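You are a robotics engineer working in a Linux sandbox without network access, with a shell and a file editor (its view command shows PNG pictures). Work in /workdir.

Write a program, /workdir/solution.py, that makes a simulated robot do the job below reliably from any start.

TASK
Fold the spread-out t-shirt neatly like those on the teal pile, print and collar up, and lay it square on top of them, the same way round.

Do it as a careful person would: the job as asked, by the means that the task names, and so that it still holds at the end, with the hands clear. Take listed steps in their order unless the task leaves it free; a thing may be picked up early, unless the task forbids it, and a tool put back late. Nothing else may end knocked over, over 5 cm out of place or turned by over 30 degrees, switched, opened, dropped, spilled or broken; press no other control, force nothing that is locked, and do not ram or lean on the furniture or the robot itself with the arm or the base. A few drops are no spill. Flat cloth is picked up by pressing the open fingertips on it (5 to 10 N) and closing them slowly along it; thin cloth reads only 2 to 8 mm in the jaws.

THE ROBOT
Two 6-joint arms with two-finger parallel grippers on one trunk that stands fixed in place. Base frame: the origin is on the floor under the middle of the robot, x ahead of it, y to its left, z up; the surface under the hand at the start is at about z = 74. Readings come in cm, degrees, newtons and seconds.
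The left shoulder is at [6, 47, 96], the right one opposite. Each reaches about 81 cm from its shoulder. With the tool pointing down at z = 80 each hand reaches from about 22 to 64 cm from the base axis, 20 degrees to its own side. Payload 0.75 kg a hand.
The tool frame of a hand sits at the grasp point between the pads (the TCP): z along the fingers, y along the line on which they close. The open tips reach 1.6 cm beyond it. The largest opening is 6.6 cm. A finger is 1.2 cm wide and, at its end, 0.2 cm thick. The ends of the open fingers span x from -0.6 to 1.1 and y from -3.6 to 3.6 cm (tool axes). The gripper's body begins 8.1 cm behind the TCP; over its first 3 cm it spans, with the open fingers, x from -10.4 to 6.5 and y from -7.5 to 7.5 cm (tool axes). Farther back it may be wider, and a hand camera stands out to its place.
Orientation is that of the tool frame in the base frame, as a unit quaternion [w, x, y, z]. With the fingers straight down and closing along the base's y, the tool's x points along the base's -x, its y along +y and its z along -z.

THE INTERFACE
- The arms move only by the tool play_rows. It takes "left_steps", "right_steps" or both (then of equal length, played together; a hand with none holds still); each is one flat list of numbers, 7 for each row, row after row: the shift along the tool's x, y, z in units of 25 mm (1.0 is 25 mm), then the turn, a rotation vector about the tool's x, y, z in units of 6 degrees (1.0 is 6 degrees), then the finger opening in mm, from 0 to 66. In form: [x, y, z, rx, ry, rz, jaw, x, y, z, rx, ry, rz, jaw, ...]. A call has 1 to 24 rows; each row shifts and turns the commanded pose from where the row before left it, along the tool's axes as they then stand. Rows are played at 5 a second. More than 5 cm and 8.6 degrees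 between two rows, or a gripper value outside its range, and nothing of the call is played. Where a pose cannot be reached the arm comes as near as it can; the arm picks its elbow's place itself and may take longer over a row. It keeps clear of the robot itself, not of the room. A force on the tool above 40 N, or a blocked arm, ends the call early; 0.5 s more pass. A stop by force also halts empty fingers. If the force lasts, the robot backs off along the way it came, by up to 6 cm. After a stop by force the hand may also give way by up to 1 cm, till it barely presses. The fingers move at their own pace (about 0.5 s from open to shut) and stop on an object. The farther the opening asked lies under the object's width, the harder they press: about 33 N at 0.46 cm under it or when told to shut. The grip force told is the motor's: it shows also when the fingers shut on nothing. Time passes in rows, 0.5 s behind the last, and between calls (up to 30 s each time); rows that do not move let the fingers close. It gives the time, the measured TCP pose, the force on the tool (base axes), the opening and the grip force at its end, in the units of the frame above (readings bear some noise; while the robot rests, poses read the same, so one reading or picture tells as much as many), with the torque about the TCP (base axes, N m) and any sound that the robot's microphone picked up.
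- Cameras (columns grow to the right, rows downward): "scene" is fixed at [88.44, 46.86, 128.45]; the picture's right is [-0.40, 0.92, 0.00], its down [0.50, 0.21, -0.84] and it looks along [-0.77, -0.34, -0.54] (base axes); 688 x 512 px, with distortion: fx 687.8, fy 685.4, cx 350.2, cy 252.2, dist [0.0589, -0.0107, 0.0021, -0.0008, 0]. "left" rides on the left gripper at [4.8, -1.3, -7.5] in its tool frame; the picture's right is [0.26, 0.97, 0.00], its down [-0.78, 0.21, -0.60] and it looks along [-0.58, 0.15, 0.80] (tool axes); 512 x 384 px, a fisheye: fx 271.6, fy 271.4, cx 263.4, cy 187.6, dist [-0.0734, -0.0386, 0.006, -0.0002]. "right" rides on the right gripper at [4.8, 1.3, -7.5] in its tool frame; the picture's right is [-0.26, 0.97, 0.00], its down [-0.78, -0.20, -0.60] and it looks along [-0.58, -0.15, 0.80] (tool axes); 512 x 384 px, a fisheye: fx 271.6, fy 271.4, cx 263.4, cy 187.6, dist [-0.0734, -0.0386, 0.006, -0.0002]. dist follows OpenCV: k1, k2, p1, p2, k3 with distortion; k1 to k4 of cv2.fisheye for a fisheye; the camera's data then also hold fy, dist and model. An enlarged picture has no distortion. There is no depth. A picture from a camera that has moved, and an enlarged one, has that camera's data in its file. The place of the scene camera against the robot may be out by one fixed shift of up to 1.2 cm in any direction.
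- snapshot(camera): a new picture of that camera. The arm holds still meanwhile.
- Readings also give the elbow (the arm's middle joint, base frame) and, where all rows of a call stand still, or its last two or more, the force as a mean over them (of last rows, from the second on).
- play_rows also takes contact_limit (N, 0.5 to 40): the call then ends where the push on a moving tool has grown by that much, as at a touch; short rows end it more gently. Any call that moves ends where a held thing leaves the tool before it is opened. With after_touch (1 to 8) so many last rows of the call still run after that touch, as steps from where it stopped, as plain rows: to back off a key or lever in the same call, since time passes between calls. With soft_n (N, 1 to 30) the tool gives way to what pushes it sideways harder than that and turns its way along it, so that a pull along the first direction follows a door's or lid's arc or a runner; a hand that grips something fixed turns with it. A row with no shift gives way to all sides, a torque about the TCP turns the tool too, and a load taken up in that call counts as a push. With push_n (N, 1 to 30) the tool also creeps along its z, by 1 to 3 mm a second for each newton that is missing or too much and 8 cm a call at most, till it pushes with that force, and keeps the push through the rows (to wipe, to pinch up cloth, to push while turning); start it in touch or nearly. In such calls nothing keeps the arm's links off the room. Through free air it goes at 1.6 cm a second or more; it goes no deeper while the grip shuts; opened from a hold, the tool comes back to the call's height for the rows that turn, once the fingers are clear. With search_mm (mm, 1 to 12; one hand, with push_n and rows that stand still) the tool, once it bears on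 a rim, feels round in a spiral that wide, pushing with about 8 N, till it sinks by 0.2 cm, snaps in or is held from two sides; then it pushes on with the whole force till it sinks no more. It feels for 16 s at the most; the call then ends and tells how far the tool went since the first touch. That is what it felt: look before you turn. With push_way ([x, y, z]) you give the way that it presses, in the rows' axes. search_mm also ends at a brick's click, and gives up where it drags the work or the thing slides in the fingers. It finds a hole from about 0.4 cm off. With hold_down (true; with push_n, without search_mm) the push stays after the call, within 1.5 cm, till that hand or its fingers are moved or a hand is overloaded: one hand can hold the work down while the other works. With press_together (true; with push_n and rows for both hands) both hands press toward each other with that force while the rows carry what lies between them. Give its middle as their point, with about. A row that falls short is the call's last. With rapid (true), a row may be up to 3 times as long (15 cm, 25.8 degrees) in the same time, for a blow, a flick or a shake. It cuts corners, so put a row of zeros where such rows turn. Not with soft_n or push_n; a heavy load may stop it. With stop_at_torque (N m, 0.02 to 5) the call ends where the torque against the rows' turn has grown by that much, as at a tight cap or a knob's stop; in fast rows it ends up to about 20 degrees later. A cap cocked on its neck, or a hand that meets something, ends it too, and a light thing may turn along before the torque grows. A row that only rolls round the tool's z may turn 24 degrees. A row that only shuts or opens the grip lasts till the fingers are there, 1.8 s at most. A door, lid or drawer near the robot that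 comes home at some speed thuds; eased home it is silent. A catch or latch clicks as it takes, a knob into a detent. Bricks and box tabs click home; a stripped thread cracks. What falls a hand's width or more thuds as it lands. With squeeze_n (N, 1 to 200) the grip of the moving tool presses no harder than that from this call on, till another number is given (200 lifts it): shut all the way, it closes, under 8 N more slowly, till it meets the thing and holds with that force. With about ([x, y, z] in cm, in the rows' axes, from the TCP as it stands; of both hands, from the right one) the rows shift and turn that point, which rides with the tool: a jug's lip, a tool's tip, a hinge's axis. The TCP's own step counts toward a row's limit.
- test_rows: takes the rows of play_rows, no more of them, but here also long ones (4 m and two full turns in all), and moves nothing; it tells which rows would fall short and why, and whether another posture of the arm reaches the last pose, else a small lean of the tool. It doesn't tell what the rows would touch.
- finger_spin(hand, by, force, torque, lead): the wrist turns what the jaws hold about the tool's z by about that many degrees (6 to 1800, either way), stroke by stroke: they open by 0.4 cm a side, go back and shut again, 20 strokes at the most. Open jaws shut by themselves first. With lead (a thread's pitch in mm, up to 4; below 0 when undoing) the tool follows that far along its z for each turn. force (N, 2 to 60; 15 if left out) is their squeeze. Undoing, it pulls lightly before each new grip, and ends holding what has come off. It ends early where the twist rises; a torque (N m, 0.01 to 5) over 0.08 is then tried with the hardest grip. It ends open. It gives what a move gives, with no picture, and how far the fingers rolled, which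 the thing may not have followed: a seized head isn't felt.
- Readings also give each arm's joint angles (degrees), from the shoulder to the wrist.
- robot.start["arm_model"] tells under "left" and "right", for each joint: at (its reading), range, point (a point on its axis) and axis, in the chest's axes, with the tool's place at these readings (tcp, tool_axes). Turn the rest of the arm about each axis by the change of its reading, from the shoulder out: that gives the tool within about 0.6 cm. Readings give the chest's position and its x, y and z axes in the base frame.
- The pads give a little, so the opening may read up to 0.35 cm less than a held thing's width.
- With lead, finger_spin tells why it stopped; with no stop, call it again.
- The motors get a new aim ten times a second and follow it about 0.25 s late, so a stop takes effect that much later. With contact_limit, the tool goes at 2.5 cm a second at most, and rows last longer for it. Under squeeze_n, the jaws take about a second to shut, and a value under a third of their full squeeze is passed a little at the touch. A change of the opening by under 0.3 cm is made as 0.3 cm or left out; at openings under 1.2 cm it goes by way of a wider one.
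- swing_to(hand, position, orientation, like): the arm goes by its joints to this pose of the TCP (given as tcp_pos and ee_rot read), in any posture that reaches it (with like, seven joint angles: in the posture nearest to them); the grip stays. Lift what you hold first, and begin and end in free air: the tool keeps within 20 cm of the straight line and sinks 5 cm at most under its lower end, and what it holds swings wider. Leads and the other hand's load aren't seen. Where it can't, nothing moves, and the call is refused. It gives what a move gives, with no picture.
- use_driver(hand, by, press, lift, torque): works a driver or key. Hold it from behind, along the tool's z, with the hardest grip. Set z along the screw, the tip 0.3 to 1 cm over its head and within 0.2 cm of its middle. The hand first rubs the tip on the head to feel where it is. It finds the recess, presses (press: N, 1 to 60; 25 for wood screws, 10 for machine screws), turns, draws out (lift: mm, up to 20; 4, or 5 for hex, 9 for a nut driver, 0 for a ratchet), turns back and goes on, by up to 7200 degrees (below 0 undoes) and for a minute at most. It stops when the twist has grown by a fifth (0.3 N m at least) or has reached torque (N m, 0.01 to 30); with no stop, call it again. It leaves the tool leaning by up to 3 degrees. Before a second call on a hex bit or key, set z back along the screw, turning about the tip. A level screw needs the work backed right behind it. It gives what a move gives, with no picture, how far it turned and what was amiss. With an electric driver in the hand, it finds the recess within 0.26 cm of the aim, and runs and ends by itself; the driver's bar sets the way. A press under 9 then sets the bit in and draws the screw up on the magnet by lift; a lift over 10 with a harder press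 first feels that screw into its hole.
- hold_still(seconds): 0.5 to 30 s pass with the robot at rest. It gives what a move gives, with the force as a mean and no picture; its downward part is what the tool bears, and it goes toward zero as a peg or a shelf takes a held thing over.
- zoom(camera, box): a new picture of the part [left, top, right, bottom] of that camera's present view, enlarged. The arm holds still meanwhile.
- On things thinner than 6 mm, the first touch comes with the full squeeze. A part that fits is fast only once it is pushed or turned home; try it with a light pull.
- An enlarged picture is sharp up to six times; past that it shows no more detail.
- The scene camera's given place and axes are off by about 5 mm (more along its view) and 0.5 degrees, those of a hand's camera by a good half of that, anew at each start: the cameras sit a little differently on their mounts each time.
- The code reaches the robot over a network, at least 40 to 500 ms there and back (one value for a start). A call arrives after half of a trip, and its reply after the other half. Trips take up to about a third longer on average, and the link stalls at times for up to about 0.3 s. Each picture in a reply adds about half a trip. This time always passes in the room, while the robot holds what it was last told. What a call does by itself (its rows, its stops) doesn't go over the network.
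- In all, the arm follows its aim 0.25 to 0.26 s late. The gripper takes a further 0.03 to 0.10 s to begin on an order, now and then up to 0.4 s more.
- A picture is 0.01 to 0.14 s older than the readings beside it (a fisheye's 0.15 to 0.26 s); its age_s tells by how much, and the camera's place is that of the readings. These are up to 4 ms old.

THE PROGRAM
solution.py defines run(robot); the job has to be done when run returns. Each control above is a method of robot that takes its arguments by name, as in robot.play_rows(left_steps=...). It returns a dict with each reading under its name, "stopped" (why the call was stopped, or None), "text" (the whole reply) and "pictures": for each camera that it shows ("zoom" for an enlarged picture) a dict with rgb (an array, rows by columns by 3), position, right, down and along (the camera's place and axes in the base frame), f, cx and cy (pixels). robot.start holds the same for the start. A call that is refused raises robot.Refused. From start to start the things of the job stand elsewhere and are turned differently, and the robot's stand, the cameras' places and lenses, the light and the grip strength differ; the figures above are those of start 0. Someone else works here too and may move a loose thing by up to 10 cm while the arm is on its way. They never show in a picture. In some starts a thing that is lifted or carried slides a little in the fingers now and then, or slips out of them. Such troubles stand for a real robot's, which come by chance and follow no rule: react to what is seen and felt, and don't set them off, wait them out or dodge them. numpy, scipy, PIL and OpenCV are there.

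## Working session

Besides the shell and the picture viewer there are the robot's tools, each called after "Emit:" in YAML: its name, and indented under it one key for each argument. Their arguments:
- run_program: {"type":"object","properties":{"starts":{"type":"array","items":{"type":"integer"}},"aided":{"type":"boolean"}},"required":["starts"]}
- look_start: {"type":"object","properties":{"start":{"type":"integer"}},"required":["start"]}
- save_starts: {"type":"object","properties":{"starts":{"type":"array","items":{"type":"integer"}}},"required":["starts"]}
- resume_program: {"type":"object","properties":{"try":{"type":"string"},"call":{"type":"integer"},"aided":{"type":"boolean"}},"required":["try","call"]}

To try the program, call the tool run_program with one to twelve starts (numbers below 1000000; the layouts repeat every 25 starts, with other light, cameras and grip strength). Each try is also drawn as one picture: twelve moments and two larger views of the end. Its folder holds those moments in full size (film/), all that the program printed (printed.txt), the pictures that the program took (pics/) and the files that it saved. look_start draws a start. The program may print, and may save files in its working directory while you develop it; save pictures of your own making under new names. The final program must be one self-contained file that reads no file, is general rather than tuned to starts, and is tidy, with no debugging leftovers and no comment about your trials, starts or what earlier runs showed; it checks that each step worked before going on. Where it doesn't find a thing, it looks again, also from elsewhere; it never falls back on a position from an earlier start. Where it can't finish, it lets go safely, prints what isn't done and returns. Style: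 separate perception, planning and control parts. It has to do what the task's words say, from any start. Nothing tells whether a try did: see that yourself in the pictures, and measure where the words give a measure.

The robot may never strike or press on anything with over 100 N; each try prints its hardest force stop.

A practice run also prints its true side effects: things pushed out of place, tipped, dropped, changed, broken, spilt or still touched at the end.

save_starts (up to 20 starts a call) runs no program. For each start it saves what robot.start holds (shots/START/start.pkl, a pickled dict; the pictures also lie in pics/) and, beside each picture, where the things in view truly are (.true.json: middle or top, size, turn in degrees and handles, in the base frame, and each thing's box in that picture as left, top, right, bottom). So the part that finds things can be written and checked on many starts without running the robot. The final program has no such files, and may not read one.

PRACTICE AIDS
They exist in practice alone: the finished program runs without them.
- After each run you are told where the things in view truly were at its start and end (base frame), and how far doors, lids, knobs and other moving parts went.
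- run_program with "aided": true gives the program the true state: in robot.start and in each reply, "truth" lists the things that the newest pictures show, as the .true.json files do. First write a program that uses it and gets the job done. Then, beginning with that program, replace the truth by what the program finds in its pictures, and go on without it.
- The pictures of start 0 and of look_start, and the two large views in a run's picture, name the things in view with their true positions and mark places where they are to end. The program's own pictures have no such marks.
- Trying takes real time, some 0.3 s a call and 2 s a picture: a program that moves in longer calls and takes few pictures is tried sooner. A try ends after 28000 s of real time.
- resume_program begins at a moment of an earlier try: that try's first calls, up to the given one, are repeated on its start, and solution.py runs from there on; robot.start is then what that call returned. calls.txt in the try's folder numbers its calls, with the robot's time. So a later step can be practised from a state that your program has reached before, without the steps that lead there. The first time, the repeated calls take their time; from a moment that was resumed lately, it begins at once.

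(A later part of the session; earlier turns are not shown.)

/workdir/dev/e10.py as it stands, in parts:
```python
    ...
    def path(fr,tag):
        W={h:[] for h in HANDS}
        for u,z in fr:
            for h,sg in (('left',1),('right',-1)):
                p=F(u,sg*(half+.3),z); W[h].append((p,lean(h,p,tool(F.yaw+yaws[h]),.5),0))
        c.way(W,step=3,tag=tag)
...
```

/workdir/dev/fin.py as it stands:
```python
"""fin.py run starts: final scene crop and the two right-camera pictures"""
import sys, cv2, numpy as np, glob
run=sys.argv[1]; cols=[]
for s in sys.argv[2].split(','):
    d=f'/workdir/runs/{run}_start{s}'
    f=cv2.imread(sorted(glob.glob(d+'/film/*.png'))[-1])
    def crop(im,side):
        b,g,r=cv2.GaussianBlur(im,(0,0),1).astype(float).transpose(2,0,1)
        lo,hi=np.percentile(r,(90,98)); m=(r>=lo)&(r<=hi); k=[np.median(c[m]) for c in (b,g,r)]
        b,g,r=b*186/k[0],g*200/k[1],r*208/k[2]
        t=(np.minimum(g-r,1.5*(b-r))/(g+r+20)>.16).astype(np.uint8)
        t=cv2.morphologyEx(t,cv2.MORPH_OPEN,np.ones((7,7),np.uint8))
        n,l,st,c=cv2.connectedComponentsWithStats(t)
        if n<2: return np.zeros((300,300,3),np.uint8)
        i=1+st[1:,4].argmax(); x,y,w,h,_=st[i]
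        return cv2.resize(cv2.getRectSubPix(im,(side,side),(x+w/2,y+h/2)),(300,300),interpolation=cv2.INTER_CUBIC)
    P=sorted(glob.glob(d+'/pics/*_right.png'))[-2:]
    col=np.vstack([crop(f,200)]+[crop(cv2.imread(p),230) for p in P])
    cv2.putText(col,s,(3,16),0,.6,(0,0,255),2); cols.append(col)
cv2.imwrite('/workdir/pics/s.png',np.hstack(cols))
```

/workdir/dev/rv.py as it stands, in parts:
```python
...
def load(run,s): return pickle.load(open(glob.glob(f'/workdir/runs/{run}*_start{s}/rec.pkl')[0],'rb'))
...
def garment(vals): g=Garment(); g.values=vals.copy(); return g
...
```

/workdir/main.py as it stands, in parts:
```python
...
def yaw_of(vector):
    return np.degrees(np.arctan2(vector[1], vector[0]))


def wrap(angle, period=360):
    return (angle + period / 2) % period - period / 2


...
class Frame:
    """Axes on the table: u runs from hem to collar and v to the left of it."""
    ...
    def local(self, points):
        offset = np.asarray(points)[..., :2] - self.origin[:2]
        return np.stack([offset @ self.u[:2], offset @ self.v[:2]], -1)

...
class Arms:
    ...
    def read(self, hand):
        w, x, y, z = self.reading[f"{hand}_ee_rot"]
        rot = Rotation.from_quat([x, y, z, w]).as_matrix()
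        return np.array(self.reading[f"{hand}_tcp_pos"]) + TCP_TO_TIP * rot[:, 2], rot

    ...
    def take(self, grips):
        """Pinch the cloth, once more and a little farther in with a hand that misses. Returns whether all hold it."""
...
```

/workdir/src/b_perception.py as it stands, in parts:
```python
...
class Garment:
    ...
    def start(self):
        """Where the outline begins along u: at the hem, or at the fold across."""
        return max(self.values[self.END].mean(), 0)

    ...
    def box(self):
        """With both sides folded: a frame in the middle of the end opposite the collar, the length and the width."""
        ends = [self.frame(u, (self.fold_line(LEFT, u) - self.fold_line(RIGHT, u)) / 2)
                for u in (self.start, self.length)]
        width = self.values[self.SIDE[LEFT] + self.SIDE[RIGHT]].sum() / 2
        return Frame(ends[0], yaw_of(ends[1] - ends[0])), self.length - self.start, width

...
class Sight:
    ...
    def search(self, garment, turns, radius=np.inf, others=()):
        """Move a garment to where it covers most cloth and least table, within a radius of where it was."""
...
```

Emit:
run_program:
  starts: [12,13,14,15,16,17,18,19,20,21,22,23]

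```text
start 12: the program ran to its end; ended at 242 s after 137 calls; force stops 0; side effects: none; picture: runs/033_start12/film.png
truly, at the start (base frame, cm): spread teal t-shirt middle [44.8, 12.2, 74.2], its own corners (two of the hem, then the upper outer ends) [[20.8, -3.3, 74.2], [22.5, 30.0, 74.2], [57.6, 36.8, 74.3], [54.9, -13.6, 74.3]], the middle of its top edge [65.1, 11.1, 74.2], 100% lying open; folded teal t-shirt middle [33.1, -27.5, 77.1], turned -89.0 degrees; folded teal t-shirt middle [33.0, -28.3, 75.0], turned -91.0 degrees
truly, at the end (base frame, cm): spread teal t-shirt middle [31.4, -28.4, 79.4], its own corners (two of the hem, then the upper outer ends) [[39.7, -28.9, 79.1], [39.6, -31.6, 79.1], [36.2, -23.4, 79.7], [30.4, -29.5, 78.6]], the middle of its top edge [43.3, -30.4, 78.3], 28% lying open; folded teal t-shirt middle [33.1, -27.5, 77.1], turned -89.0 degrees; folded teal t-shirt middle [33.0, -28.3, 75.0], turned -91.0 degrees
The shirt is folded and lies on the pile.

start 13: the program ran to its end; ended at 185 s after 138 calls; force stops 0; side effects: none; picture: runs/033_start13/film.png
truly, at the start (base frame, cm): spread teal t-shirt middle [45.3, 12.8, 74.2], its own corners (two of the hem, then the upper outer ends) [[24.6, -6.8, 74.2], [20.2, 26.2, 74.2], [53.4, 39.3, 74.3], [60.0, -10.7, 74.3]], the middle of its top edge [65.4, 15.5, 74.2], 100% lying open; folded teal t-shirt middle [33.1, -27.5, 77.1], turned -89.0 degrees; folded teal t-shirt middle [33.0, -28.3, 75.0], turned -91.0 degrees
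truly, at the end (base frame, cm): spread teal t-shirt middle [31.7, -28.2, 79.4], its own corners (two of the hem, then the upper outer ends) [[39.1, -27.3, 79.1], [38.8, -30.0, 79.0], [37.2, -23.3, 79.6], [33.7, -32.3, 79.0]], the middle of its top edge [44.0, -29.6, 78.3], 29% lying open; folded teal t-shirt middle [33.1, -27.5, 77.1], turned -89.0 degrees; folded teal t-shirt middle [33.0, -28.3, 75.0], turned -91.0 degrees
Stopped: the shirt lies on the pile, but 2.5 cm off it. Not done: lay it on the pile.

start 14: the program ran to its end; ended at 236 s after 137 calls; force stops 0; side effects: none; picture: runs/033_start14/film.png
truly, at the start (base frame, cm): spread teal t-shirt middle [43.8, 12.9, 74.2], its own corners (two of the hem, then the upper outer ends) [[19.0, -1.1, 74.2], [22.6, 32.0, 74.2], [58.0, 36.8, 74.3], [52.5, -13.4, 74.3]], the middle of its top edge [64.0, 10.7, 74.2], 100% lying open; folded teal t-shirt middle [33.1, -27.5, 77.1], turned -89.0 degrees; folded teal t-shirt middle [33.0, -28.3, 75.0], turned -91.0 degrees
truly, at the end (base frame, cm): spread teal t-shirt middle [31.3, -27.7, 79.4], its own corners (two of the hem, then the upper outer ends) [[38.9, -25.8, 79.2], [38.5, -30.2, 79.1], [36.1, -22.1, 79.6], [30.8, -27.9, 78.6]], the middle of its top edge [43.6, -27.9, 78.3], 28% lying open; folded teal t-shirt middle [33.1, -27.5, 77.1], turned -89.0 degrees; folded teal t-shirt middle [33.0, -28.3, 75.0], turned -91.0 degrees
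The shirt is folded and lies on the pile.

start 15: the program ran to its end; ended at 233 s after 137 calls; force stops 0; side effects: none; picture: runs/033_start15/film.png
truly, at the start (base frame, cm): spread teal t-shirt middle [47.7, 16.2, 74.2], its own corners (two of the hem, then the upper outer ends) [[20.9, 6.3, 74.2], [29.8, 38.4, 74.2], [65.5, 37.5, 74.3], [52.1, -11.2, 74.3]], the middle of its top edge [67.2, 10.8, 74.2], 100% lying open; folded teal t-shirt middle [33.1, -27.5, 77.1], turned -89.0 degrees; folded teal t-shirt middle [33.0, -28.3, 75.0], turned -91.0 degrees
truly, at the end (base frame, cm): spread teal t-shirt middle [31.0, -27.1, 79.4], its own corners (two of the hem, then the upper outer ends) [[38.2, -25.2, 79.2], [37.6, -30.5, 79.3], [35.7, -21.6, 80.4], [29.9, -18.9, 79.0]], the middle of its top edge [43.1, -26.6, 78.3], 28% lying open; folded teal t-shirt middle [33.1, -27.5, 77.1], turned -89.0 degrees; folded teal t-shirt middle [33.0, -28.3, 75.0], turned -91.0 degrees
The shirt is folded and lies on the pile.

start 16: the program ran to its end; ended at 249 s after 138 calls; force stops 0; side effects: none; picture: runs/033_start16/film.png
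truly, at the start (base frame, cm): spread teal t-shirt middle [43.2, 16.1, 74.2], its own corners (two of the hem, then the upper outer ends) [[18.2, 2.4, 74.2], [22.2, 35.4, 74.2], [57.6, 39.8, 74.3], [51.6, -10.3, 74.3]], the middle of its top edge [63.3, 13.7, 74.2], 100% lying open; folded teal t-shirt middle [33.1, -27.5, 77.1], turned -89.0 degrees; folded teal t-shirt middle [33.0, -28.3, 75.0], turned -91.0 degrees
truly, at the end (base frame, cm): spread teal t-shirt middle [31.6, -27.9, 79.3], its own corners (two of the hem, then the upper outer ends) [[39.1, -26.4, 79.1], [38.5, -29.4, 79.4], [35.9, -21.6, 79.7], [33.2, -30.1, 78.9]], the middle of its top edge [43.5, -27.5, 78.8], 28% lying open; folded teal t-shirt middle [32.7, -27.5, 77.1], turned -89.0 degrees; folded teal t-shirt middle [33.0, -28.3, 75.0], turned -91.0 degrees
The shirt is folded and lies on the pile.

start 17: the program ran to its end; ended at 209 s after 137 calls; force stops 0; side effects: none; picture: runs/033_start17/film.png
truly, at the start (base frame, cm): spread teal t-shirt middle [46.5, 13.8, 74.2], its own corners (two of the hem, then the upper outer ends) [[25.2, -5.2, 74.2], [21.7, 27.9, 74.2], [55.3, 40.1, 74.3], [60.6, -10.1, 74.3]], the middle of its top edge [66.7, 15.9, 74.2], 100% lying open; folded teal t-shirt middle [33.1, -27.5, 77.1], turned -89.0 degrees; folded teal t-shirt middle [33.0, -28.3, 75.0], turned -91.0 degrees
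truly, at the end (base frame, cm): spread teal t-shirt middle [31.5, -28.2, 79.4], its own corners (two of the hem, then the upper outer ends) [[39.5, -26.5, 79.1], [40.0, -30.3, 79.2], [35.5, -22.1, 79.6], [33.1, -31.8, 79.0]], the middle of its top edge [43.0, -29.0, 78.3], 27% lying open; folded teal t-shirt middle [32.9, -27.5, 77.1], turned -89.0 degrees; folded teal t-shirt middle [33.0, -28.3, 75.0], turned -91.0 degrees
The shirt is folded and lies on the pile.

start 18: the program ran to its end; ended at 189 s after 137 calls; force stops 0; side effects: none; picture: runs/033_start18/film.png
truly, at the start (base frame, cm): spread teal t-shirt middle [43.5, 15.4, 74.2], its own corners (two of the hem, then the upper outer ends) [[19.0, 0.9, 74.2], [21.9, 34.0, 74.2], [57.1, 39.6, 74.3], [52.7, -10.7, 74.3]], the middle of its top edge [63.7, 13.7, 74.2], 100% lying open; folded teal t-shirt middle [33.1, -27.5, 77.1], turned -89.0 degrees; folded teal t-shirt middle [33.0, -28.3, 75.0], turned -91.0 degrees
truly, at the end (base frame, cm): spread teal t-shirt middle [31.6, -28.3, 79.3], its own corners (two of the hem, then the upper outer ends) [[38.3, -26.5, 79.0], [38.6, -31.3, 79.1], [35.9, -21.8, 79.9], [37.0, -32.8, 79.1]], the middle of its top edge [44.1, -29.0, 78.3], 29% lying open; folded teal t-shirt middle [33.1, -27.5, 77.1], turned -89.0 degrees
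The shirt is folded and lies on the pile.

start 19: the program ran to its end; ended at 217 s after 137 calls; force stops 0; side effects: none; picture: runs/033_start19/film.png
truly, at the start (base frame, cm): spread teal t-shirt middle [45.5, 15.0, 74.2], its own corners (two of the hem, then the upper outer ends) [[27.4, -7.1, 74.2], [18.8, 25.1, 74.2], [50.1, 42.3, 74.3], [63.1, -6.5, 74.3]], the middle of its top edge [65.1, 20.2, 74.2], 100% lying open; folded teal t-shirt middle [33.1, -27.5, 77.1], turned -89.0 degrees; folded teal t-shirt middle [33.0, -28.3, 75.0], turned -91.0 degrees
truly, at the end (base frame, cm): spread teal t-shirt middle [31.5, -27.9, 79.4], its own corners (two of the hem, then the upper outer ends) [[39.9, -27.5, 79.2], [39.7, -31.9, 79.3], [34.9, -22.4, 79.8], [32.3, -31.2, 78.7]], the middle of its top edge [43.1, -28.9, 78.3], 28% lying open; folded teal t-shirt middle [33.1, -27.5, 77.1], turned -89.0 degrees; folded teal t-shirt middle [33.0, -28.3, 75.0], turned -91.0 degrees
The shirt is folded and lies on the pile.

start 20: the program ran to its end; ended at 182 s after 137 calls; force stops 0; side effects: none; picture: runs/033_start20/film.png
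truly, at the start (base frame, cm): spread teal t-shirt middle [44.7, 14.3, 74.2], its own corners (two of the hem, then the upper outer ends) [[19.3, 1.3, 74.2], [24.3, 34.2, 74.2], [59.8, 37.6, 74.3], [52.3, -12.4, 74.3]], the middle of its top edge [64.8, 11.3, 74.2], 100% lying open; folded teal t-shirt middle [33.1, -27.5, 77.1], turned -89.0 degrees; folded teal t-shirt middle [33.0, -28.3, 75.0], turned -91.0 degrees
truly, at the end (base frame, cm): spread teal t-shirt middle [31.4, -28.1, 79.3], its own corners (two of the hem, then the upper outer ends) [[37.5, -26.3, 79.0], [37.8, -30.3, 79.1], [36.6, -22.9, 79.7], [33.8, -32.7, 79.0]], the middle of its top edge [44.2, -28.2, 78.3], 30% lying open; folded teal t-shirt middle [33.1, -27.5, 77.1], turned -89.0 degrees; folded teal t-shirt middle [33.0, -28.3, 75.0], turned -91.0 degrees
The shirt is folded and lies on the pile.

start 21: the program ran to its end; ended at 247 s after 138 calls; force stops 0; side effects: none; picture: runs/033_start21/film.png
truly, at the start (base frame, cm): spread teal t-shirt middle [44.1, 21.9, 74.2], its own corners (two of the hem, then the upper outer ends) [[19.9, 6.7, 74.2], [22.1, 40.0, 74.2], [57.2, 46.3, 74.3], [53.9, -4.1, 74.3]], the middle of its top edge [64.4, 20.5, 74.2], 100% lying open; folded teal t-shirt middle [33.1, -22.5, 77.1], turned -89.0 degrees; folded teal t-shirt middle [33.0, -23.3, 75.0], turned -91.0 degrees
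truly, at the end (base frame, cm): spread teal t-shirt middle [31.7, -22.9, 79.4], its own corners (two of the hem, then the upper outer ends) [[40.2, -22.9, 79.2], [40.2, -25.6, 79.1], [35.7, -16.6, 79.5], [33.7, -27.1, 79.0]], the middle of its top edge [43.4, -23.0, 78.5], 26% lying open; folded teal t-shirt middle [33.1, -22.5, 77.1], turned -89.0 degrees; folded teal t-shirt middle [33.0, -23.3, 75.0], turned -91.0 degrees
The shirt is folded and lies on the pile.

start 22: the program ran to its end; ended at 198 s after 137 calls; force stops 0; side effects: none; picture: runs/033_start22/film.png
truly, at the start (base frame, cm): spread teal t-shirt middle [44.9, 15.3, 74.2], its own corners (two of the hem, then the upper outer ends) [[19.6, 2.1, 74.2], [24.3, 35.1, 74.2], [59.8, 38.7, 74.3], [52.7, -11.3, 74.3]], the middle of its top edge [65.0, 12.5, 74.2], 100% lying open; folded teal t-shirt middle [33.1, -27.5, 77.1], turned -89.0 degrees; folded teal t-shirt middle [33.0, -28.3, 75.0], turned -91.0 degrees
truly, at the end (base frame, cm): spread teal t-shirt middle [31.6, -27.3, 79.3], its own corners (two of the hem, then the upper outer ends) [[39.7, -24.9, 79.1], [40.0, -29.4, 79.1], [35.9, -21.6, 79.5], [33.0, -31.9, 79.0]], the middle of its top edge [43.3, -27.2, 78.3], 27% lying open; folded teal t-shirt middle [33.1, -27.5, 77.1], turned -89.0 degrees; folded teal t-shirt middle [33.0, -28.3, 75.0], turned -91.0 degrees
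The shirt is folded and lies on the pile.

start 23: the program ran to its end; ended at 214 s after 137 calls; force stops 0; side effects: none; picture: runs/033_start23/film.png
truly, at the start (base frame, cm): spread teal t-shirt middle [42.0, 14.4, 74.2], its own corners (two of the hem, then the upper outer ends) [[18.7, -2.1, 74.2], [19.0, 31.2, 74.2], [53.7, 39.6, 74.3], [53.3, -10.9, 74.3]], the middle of its top edge [62.3, 14.3, 74.2], 100% lying open; folded teal t-shirt middle [33.1, -27.5, 77.1], turned -89.0 degrees; folded teal t-shirt middle [33.0, -28.3, 75.0], turned -91.0 degrees
truly, at the end (base frame, cm): spread teal t-shirt middle [31.0, -27.5, 79.3], its own corners (two of the hem, then the upper outer ends) [[39.1, -26.5, 79.2], [38.2, -30.8, 79.1], [35.8, -21.9, 79.5], [32.9, -30.9, 79.0]], the middle of its top edge [43.2, -27.4, 78.3], 29% lying open; folded teal t-shirt middle [33.1, -27.5, 77.1], turned -89.0 degrees; folded teal t-shirt middle [33.0, -28.3, 75.0], turned -91.0 degrees
The shirt is folded and lies on the pile.
```

```bash
cd /workdir && diff main.py solution.py && python3 dev/fin.py 033 12,13,14,15,16,17; cp pics/s.png pics/s1.png; python3 dev/fin.py 033 18,19,20,21,22,23; cp pics/s.png pics/s2.png; ls runs/033_start13 runs/033_start13/pics | tail -20
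```

```text
125_right.json
125_right.png
126_scene.json
126_scene.png
128_left.json
128_left.png
129_right.json
129_right.png
130_scene.json
130_scene.png
133_left.json
133_left.png
134_right.json
134_right.png
135_scene.json
135_scene.png
150_right.json
150_right.png
153_right.json
153_right.png
```

View /workdir/pics/s1.png

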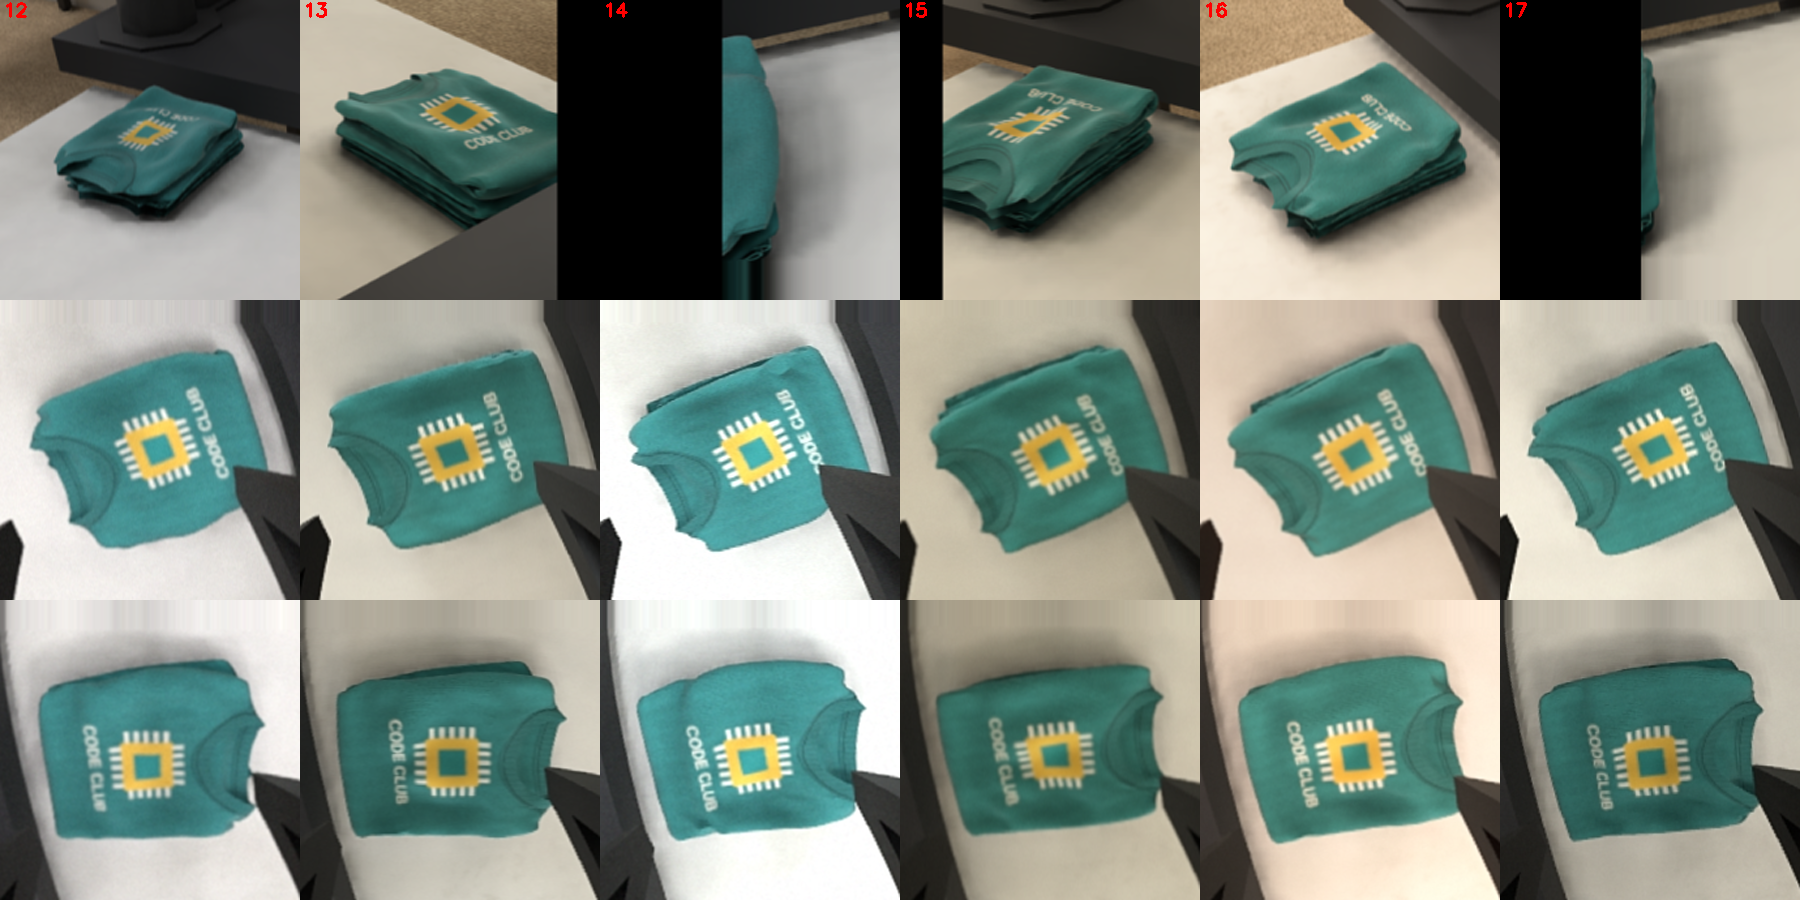

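View /workdir/pics/s2.png

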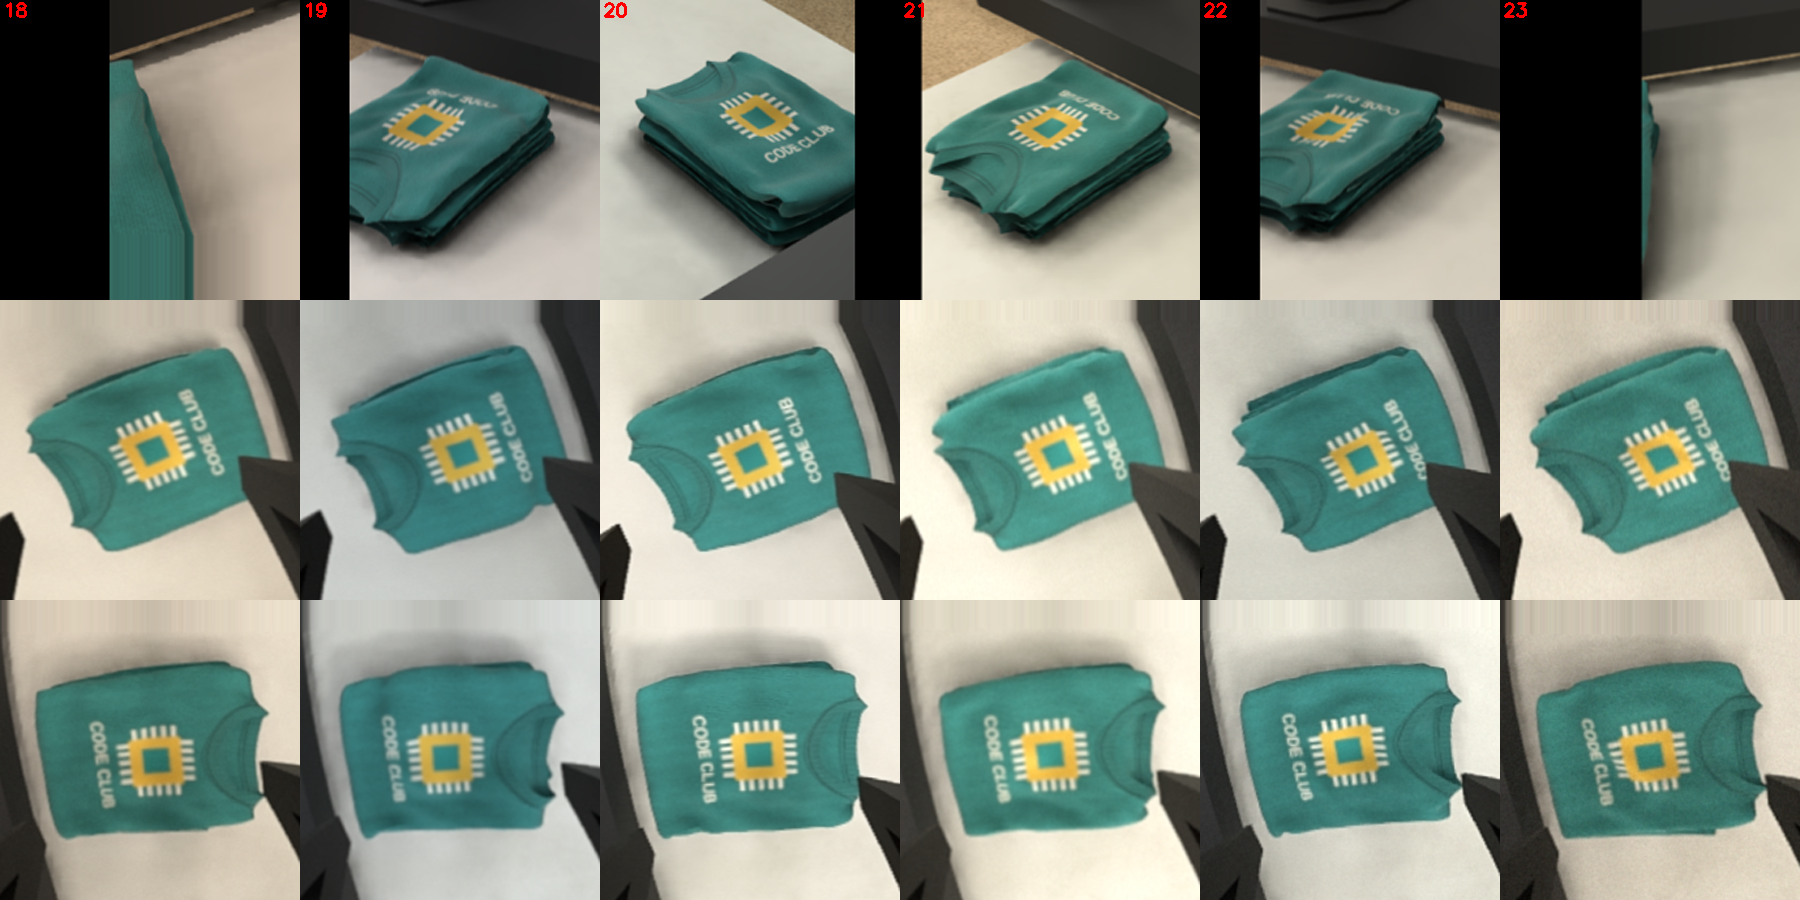

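View /workdir/runs/033_start13/film.png

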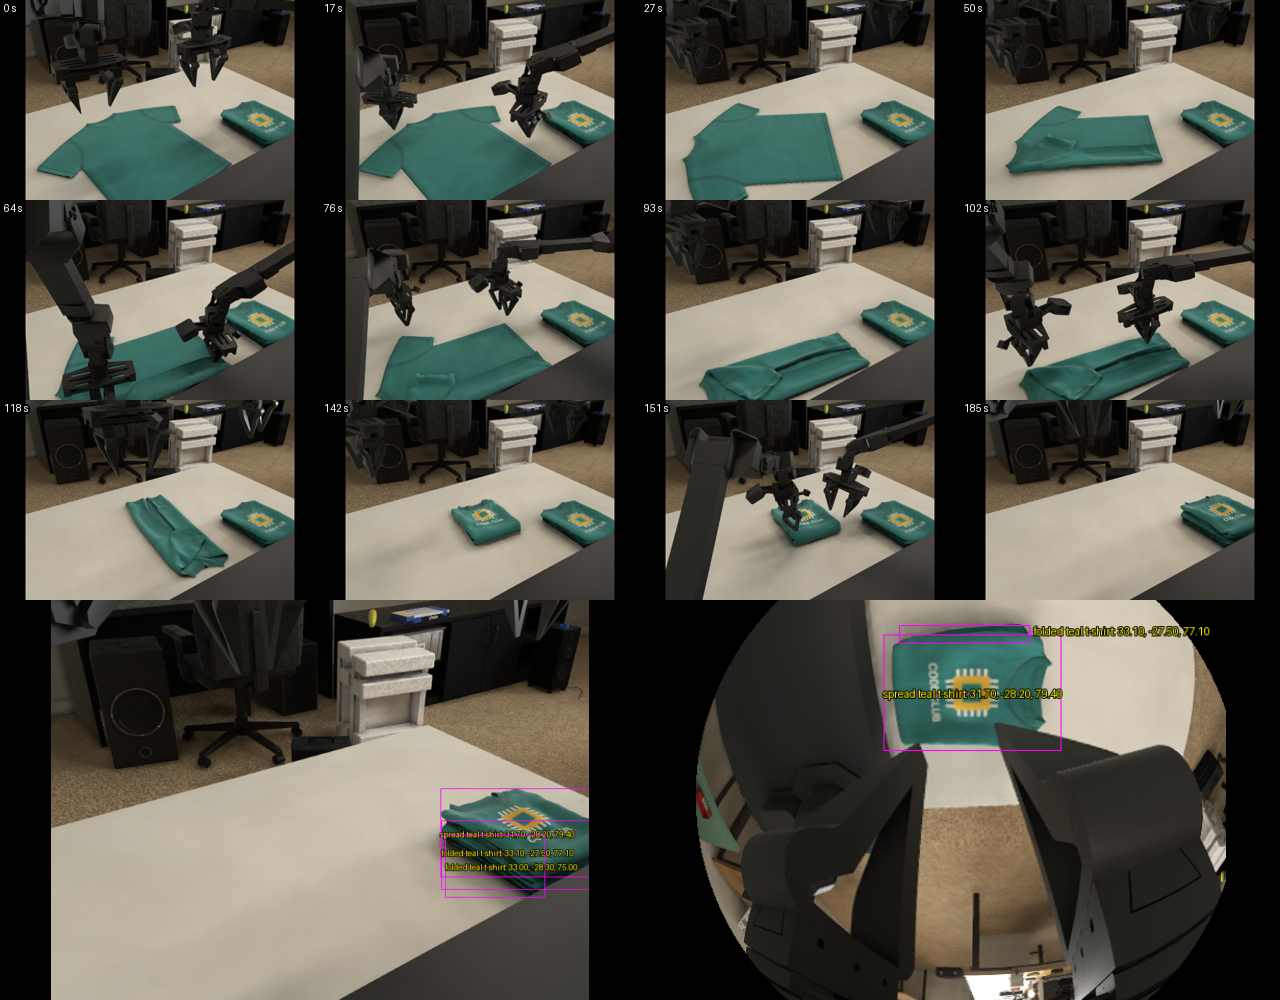

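```bash
cd /workdir && cp solution.py dev/final_033.py && cp -r src src_033 && cat src/z_debug.py | head -95; cat dev/rv.py | head -50; cat dev/t12.py; ls runs | sed 's/_start.*//' | uniq -c | tail -8
```

```text
# ================================================================ DEBUG
import pickle as _pk, time as _tm, builtins as _bi, traceback as _tb
_LOG = []
_T0 = _tm.time()
_REC = {'shots': [], 'states': []}
np.set_printoptions(linewidth=200, suppress=True)
def log(*a):
    if not _LOG: _LOG.append(open('log.txt', 'w'))
    _bi.print(*a, file=_LOG[0], flush=True)
def _things(r):
    t = r.get('truth') or []
    return t['things'] if isinstance(t, dict) else t
class _Proxy:
    def __init__(s, robot):
        s.r = robot; s.start = robot.start; s.Refused = robot.Refused; s.n = 0; s.job = None; s.truth = {}; s.note(robot.start)
    def note(s, r):
        for t in _things(r):
            if 'own_corners' in t: s.truth['shirt'] = t
            elif 'size' in t: s.truth['pile%d' % (t['centre'][2] > 76)] = t
    def snapshot(s, camera):
        r = s.r.snapshot(camera=camera); s.n += 1; s.note(r)
        p = dict(r['pictures'][camera]); p['rgb'] = cv2.imencode('.jpg', p['rgb'], [cv2.IMWRITE_JPEG_QUALITY, 97, cv2.IMWRITE_JPEG_SAMPLING_FACTOR, cv2.IMWRITE_JPEG_SAMPLING_FACTOR_444])[1]
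        _REC['shots'].append((s.n, camera, p, s.job.arms.read(camera) if camera in HANDS else None, dict(s.truth)))
        return r
    def hold_still(s, **k):
        log('    >> HOLD STILL after refusal'); return s.r.hold_still(**k)
    def play_rows(s, **k):
        import sys
        f = sys._getframe(1); names = []
        while f and len(names) < 6:
            if f.f_code.co_name not in ('_play', '_call', 'follow', 'wrapped', '<lambda>', '<listcomp>'): names.append(f.f_code.co_name)
            if f.f_code.co_name == 'run': break
            f = f.f_back
        r = s.r.play_rows(**k); s.n += 1; s.note(r); a = s.job.arms; a.reading = r
        o = f"[{s.n} t={r['time_s']:.1f} real={_tm.time()-_T0:.0f}] {'<'.join(names[:3])} rows={max(len(v) for kk, v in k.items() if 'steps' in kk)//7} {r['stopped'] or ''}"
        for h in HANDS:
            if h + '_steps' in k:
                p, R = a.read(h)
                o += f"\n    {h[0]} p={a.pose(h).tip.round(1)} dp={(p-a.aim[h].tip).round(1)} tilt={tilt(R):.0f} F={np.round(r.get(h+'_mean force', r[h+'_force']),0)} op={r[h+'_opening']} g={r[h+'_grasp_force']} q={[int(v) for v in r[h+'_joint angles']]}"
        for l in r['text'].split('\n'):
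            if not l.startswith(('left_', 'right_', 'chest', 'time_s', 'left joints', 'right joints', 'stops so far')): o += '\n    >> ' + l[:220]
        log(o); return r
def _state(job, tag):
    px = job.arms.robot; g = job.shirt
    _REC['states'].append((tag, len(_REC['shots']), g.values.copy() if g else None, job.pile.values.copy() if job.pile else None, {k: v.copy() for k, v in job.calibration.values.items()}, dict(px.truth)))
    if g is None or job.sight is None: return
    pts, miss = job.sight.border_of(g, [job.pile]); m = np.sort(miss) if len(miss) > 10 else np.zeros(11)
    log(f"STATE {tag} shots={len(_REC['shots'])} pose={g.values[:3].round(1)} size={g.size:.3f} h={g.values[4]:.1f} folds={g.values[5:].round(1)} sup={job.sight.support(g,[job.pile]):.2f}/{job.sight.support(job.pile,[g]):.2f} miss={m[5]:.1f}..{m[-6]:.1f} pile={job.pile.middle[:2].round(1)} {job.pile.box()[0].yaw:.1f}")
    T = px.truth.get('shirt')
    if g.start > 0:
        b, L, W = g.box(); log(f"   PARCEL at {b.origin[:2].round(1)} yaw {wrap(b.yaw):.1f} L={L:.1f} W={W:.1f} out={job.sight.protrusion(g, [job.pile]):.1f} print={job.sight.print_on(g)[0]:.0f}")
    if T and tag == 'final':
        P = px.truth['pile1']; F = Frame(P['centre'], P['yaw'] + 90); C = np.array(T['corners'])
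        log('   ONPILE centre', F.local(T['centre']).round(1), 'corners', sorted(np.c_[F.local(C), C[:, 2]].round(1).tolist()), 'neck', F.local(T['neck']).round(1), 'top', T['top_z'], 'open', T['lies_open'], 'pile', P['centre'], P['yaw'])
    elif T: log('   TRUE', g.frame.local(np.array(T['own_corners'] + [T['neck']])).round(1).tolist(), 'top', T['top_z'])
def _wrap(cls, name, after):
    f = getattr(cls, name)
    def wrapped(self, *a, **k):
        out = f(self, *a, **k); after(self, out, *a); return out
    setattr(cls, name, wrapped)
_wrap(Job, 'survey', lambda j, o: (_state(j, 'survey'), log('   target', round(j.width, 1), round(j.length, 1), 'top', round(j.pile.top, 1), {k: v.round(1).tolist() for k, v in j.calibration.values.items()})))
_wrap(Job, 'observe', lambda j, o, *a: _state(j, 'observe'))
_ms = measure_stack
def measure_stack(sight, pile):
    o = _ms(sight, pile); _state(_JOB[0], 'final'); log('   STACK out %.1f print %.0f' % o[:2], pile.box()[0].local(o[2]).round(1)); return o
_wrap(Sight, 'agreement', lambda s, o, *g: log('   agreement %.2f' % o))
_wrap(Sight, 'edge', lambda s, o, f, u, side, e: log('   edge %.1f' % (o - e)))
_JOB = []
def _carry(f, o, spine):
    j = _JOB[0]; T = j.arms.robot.truth.get('shirt')
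    _REC['states'].append(('lifted', len(_REC['shots']), j.shirt.values.copy(), j.pile.values.copy(), j.calibration.values, dict(j.arms.robot.truth)))
    log('   hem spine', spine.origin[:2].round(1), round(spine.yaw, 1), 'hem x', round(spine(f.strip_length - f.length - f.BEND, 0)[0], 1), 'TRUE', np.array(T['own_corners'][:2])[:, :2].tolist() if T else '')
_wrap(FoldAcross, 'carry', _carry)
_init = Job.__init__
def _job_init(self, robot):
    robot.job = self; _JOB.append(self); _init(self, robot)
Job.__init__ = _job_init
_run = run
def run(robot):
    px = _Proxy(robot)
    try:
        _run(px)
    except Exception:
        log(_tb.format_exc()); raise
    finally:
        try: _state(px.job, 'end')
        except Exception: log(_tb.format_exc())
        _pk.dump((robot.start, _REC), open('rec.pkl', 'wb'))
"""rv.py run starts state-indices [res] [cols]: top-down mosaics of the recorded states"""
import sys,pickle,glob
exec(open('/workdir/src/a_head.py').read()+open('/workdir/src/b_perception.py').read())
def load(run,s): return pickle.load(open(glob.glob(f'/workdir/runs/{run}*_start{s}/rec.pkl')[0],'rb'))
def view(shot):
    n,cam,p,pose,truth=shot; p=dict(p); p['rgb']=cv2.imdecode(p['rgb'],1); v=View(cam,p,pose); v.rgb=p['rgb']; return v
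def garment(vals): g=Garment(); g.values=vals.copy(); return g
def calib(c): k=Calibration(); k.values=c; return k
def mosaic(views,cal,F,ur,vr,z,res):
    us=np.arange(ur[1],ur[0],-res); vs=np.arange(vr[1],vr[0],-res); U,V=np.meshgrid(us,vs,indexing='ij')
    pts=F.origin+U.reshape(-1,1)*F.u+V.reshape(-1,1)*F.v+z*UP; acc=0; ws=1e-12
    for v in views:
        im=np.stack([v.sample(v.rgb[...,c].astype(np.float32),pts,cal) for c in (2,1,0)],-1)
        ok=v.sample(cv2.erode((v.labels!=0).astype(np.float32),np.ones((5,5))),pts,cal)>.99
        d=pts-v.position; r=np.linalg.norm(d,axis=1); w=ok*(v.lens[0,0]/r*(d[:,2]/r)**2)**10
        gain=190/np.percentile(v.rgb[...,1],85); acc=acc+im*w[:,None]*gain; ws=ws+w
    return np.clip(acc/ws[:,None]*1.15,0,255).reshape(*U.shape,3).astype(np.uint8)
if __name__=='__main__':
    res=float(sys.argv[4]) if len(sys.argv)>4 else .2; ims=[]; idx=[int(i) for i in sys.argv[3].split(',')]; R=float(sys.argv[6]) if len(sys.argv)>6 else 28
    for s in sys.argv[2].split(','):
        st,rec=load(sys.argv[1],s)
        for i in idx:
            try: tag,n,gv,pv,c,T=rec['states'][i]
            except IndexError: ims.append(ims[0]*0); continue
            g=garment(pv if tag in('final','end') and 'shirt' in T and T['shirt']['centre'][2]>77 else gv); F=Frame(g.middle,g.frame.yaw)
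            im=mosaic([view(x) for x in rec['shots'][n-6:n]],calib(c),F,(-R,R),(-R,R),g.top-.3+(1.5 if g.top>77 else 0),res)
            for q in F.local(g.outline(1.5)): cv2.circle(im,(int((R-q[1])/res),int((R-q[0])/res)),1,(0,0,255),-1)
            cv2.putText(im,f'{s}:{i} {tag}',(3,14),0,.5,(255,0,0),1); ims.append(im)
    cols=int(sys.argv[5]) if len(sys.argv)>5 else len(idx)
    while len(ims)%cols: ims.append(ims[0]*0)
    cv2.imwrite('/workdir/pics/s.png',np.vstack([np.hstack(ims[i:i+cols]) for i in range(0,len(ims),cols)]))
import sys,re; sys.path.insert(0,'/workdir/dev')
from rv import *
np.set_printoptions(linewidth=220,suppress=True,precision=1)
for run in sys.argv[1].split(','):
  for f in sorted(glob.glob(f'/workdir/runs/{run}_start*/rec.pkl'),key=lambda f:int(re.search(r'start(\d+)',f)[1])):
    st,rec=pickle.load(open(f,'rb')); S=rec['states']; tags=[x[0] for x in S]
    if 'lifted' not in tags: continue
    l=len(tags)-1-tags[::-1].index('lifted')
    if l+1>=len(S) or 'shirt' not in S[l][5]: continue
    g=garment(S[l-1][2]); b,L,W=g.box(); C0=np.array(S[l-1][5]['shirt']['own_corners']); C1=np.array(S[l][5]['shirt']['own_corners']); C2=np.array(S[l+1][5]['shirt']['own_corners'])
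    p=garment(S[l+1][2]); pb=p.box()[0]
    txt=open(f.replace('rec.pkl','log.txt')).read()
    m=re.findall(r'carry<fold_across.*\n +l p=\[(.*?)\].*op=(\S+).*\n +r p=\[(.*?)\].*op=(\S+)',txt)[-2]
    lh,rh=np.array(m[0].split(),float),np.array(m[2].split(),float); mid=(lh+rh)/2
    print(run,re.search(r'start(\d+)',f)[1].rjust(3),'folds',g.values[5:9],f'W {W:.1f} strip R v {b.local(C0[3])[1]:4.1f} z {C0[3,2]:.1f} L v {b.local(C0[2])[1]:4.1f}| lifted R',(C1[3]-mid),'L',(C1[2]-mid),f'span {np.linalg.norm(lh-rh):.1f} op {m[1]} {m[3]}| pack R',pb.local(C2[3]),'L',pb.local(C2[2]))
      1 026
      1 027
      1 028
     12 029
     12 030
     12 031
     12 032
     12 033
```

```bash
cd /workdir && cat > dev/t13.py <<'E'
"""t13.py runs: where the skew on the pile comes from (aided runs)"""
import sys,re; sys.path.insert(0,'/workdir/dev')
from rv import *
np.set_printoptions(linewidth=220,suppress=True,precision=1,sign=' ')
rows=[]
for run in sys.argv[1].split(','):
  for f in sorted(glob.glob(f'/workdir/runs/{run}_start*/rec.pkl'),key=lambda f:int(re.search(r'start(\d+)',f)[1])):
    st,rec=pickle.load(open(f,'rb')); S=rec['states']; tags=[x[0] for x in S]
    if 'final' not in tags: continue
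    k=tags.index('final'); A,B=S[k-1],S[k]
    if 'shirt' not in A[5]: continue
    pb=garment(A[2]).box()[0]; P=B[5]['pile1']; F=Frame(P['centre'],P['yaw']+90); est,L,W=garment(B[3]).box()
    def marks(T,fr): return np.array([fr.local(T['centre']),fr.local(np.array(T['own_corners'][:2])).mean(0),fr.local(T['neck'])])
    a=marks(A[5]['shirt'],pb); b=marks(B[5]['shirt'],F)
    txt=open(f.replace('rec.pkl','log.txt')).read()
    m=re.findall(r'\] lay_on_pile<run.*\n +l p=\[(.*?)\].*\n +r p=\[(.*?)\]',txt)[0]
    l,r=[np.array(x.split(),float) for x in m]; hy=wrap(yaw_of(l-r)-90-F.yaw); hv=F.local((l+r)/2)
    m=re.findall(r'\] press<pinch<take.*\n +l p=\[(.*?)\].*\n +r p=\[(.*?)\]',txt)[-1]
    l,r=[np.array(x.split(),float) for x in m]; gy=wrap(yaw_of(l-r)-90-pb.yaw); gv=pb.local((l+r)/2)
    row=np.r_[a[:,1],b[:,1],F.local(est(L/2,0))[1],wrap(est.yaw-F.yaw),gy,gv[1],hy,hv[1],b[0,0],b[2,0]]; rows.append(row)
    print(run,re.search(r'start(\d+)',f)[1].rjust(3),'parcel mid/hem/neck',row[:3],'pile',row[3:6],'est v,yaw',row[6:8],'grip yaw,v',row[8:10],'hands yaw,v',row[10:12],'u',row[12:], 'py',P['centre'][1])
R=np.array(rows); print('mean',R.mean(0).round(2)); print('std ',R.std(0).round(2))
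E
python3 dev/t13.py 029,030,031
```

```text
Traceback (most recent call last):
  File "/workdir/dev/t13.py", line 18, in <module>
    m=re.findall(r'\] press<pinch<take.*\n +l p=\[(.*?)\].*\n +r p=\[(.*?)\]',txt)[-1]
      ~~~~~~~~~~~~~~~~~~~~~~~~~~~~~~~~~~~~~~~~~~~~~~~~~~~~~~~~~~~~~~~~~~~~~~~~~~~~^^^^
IndexError: list index out of range
```

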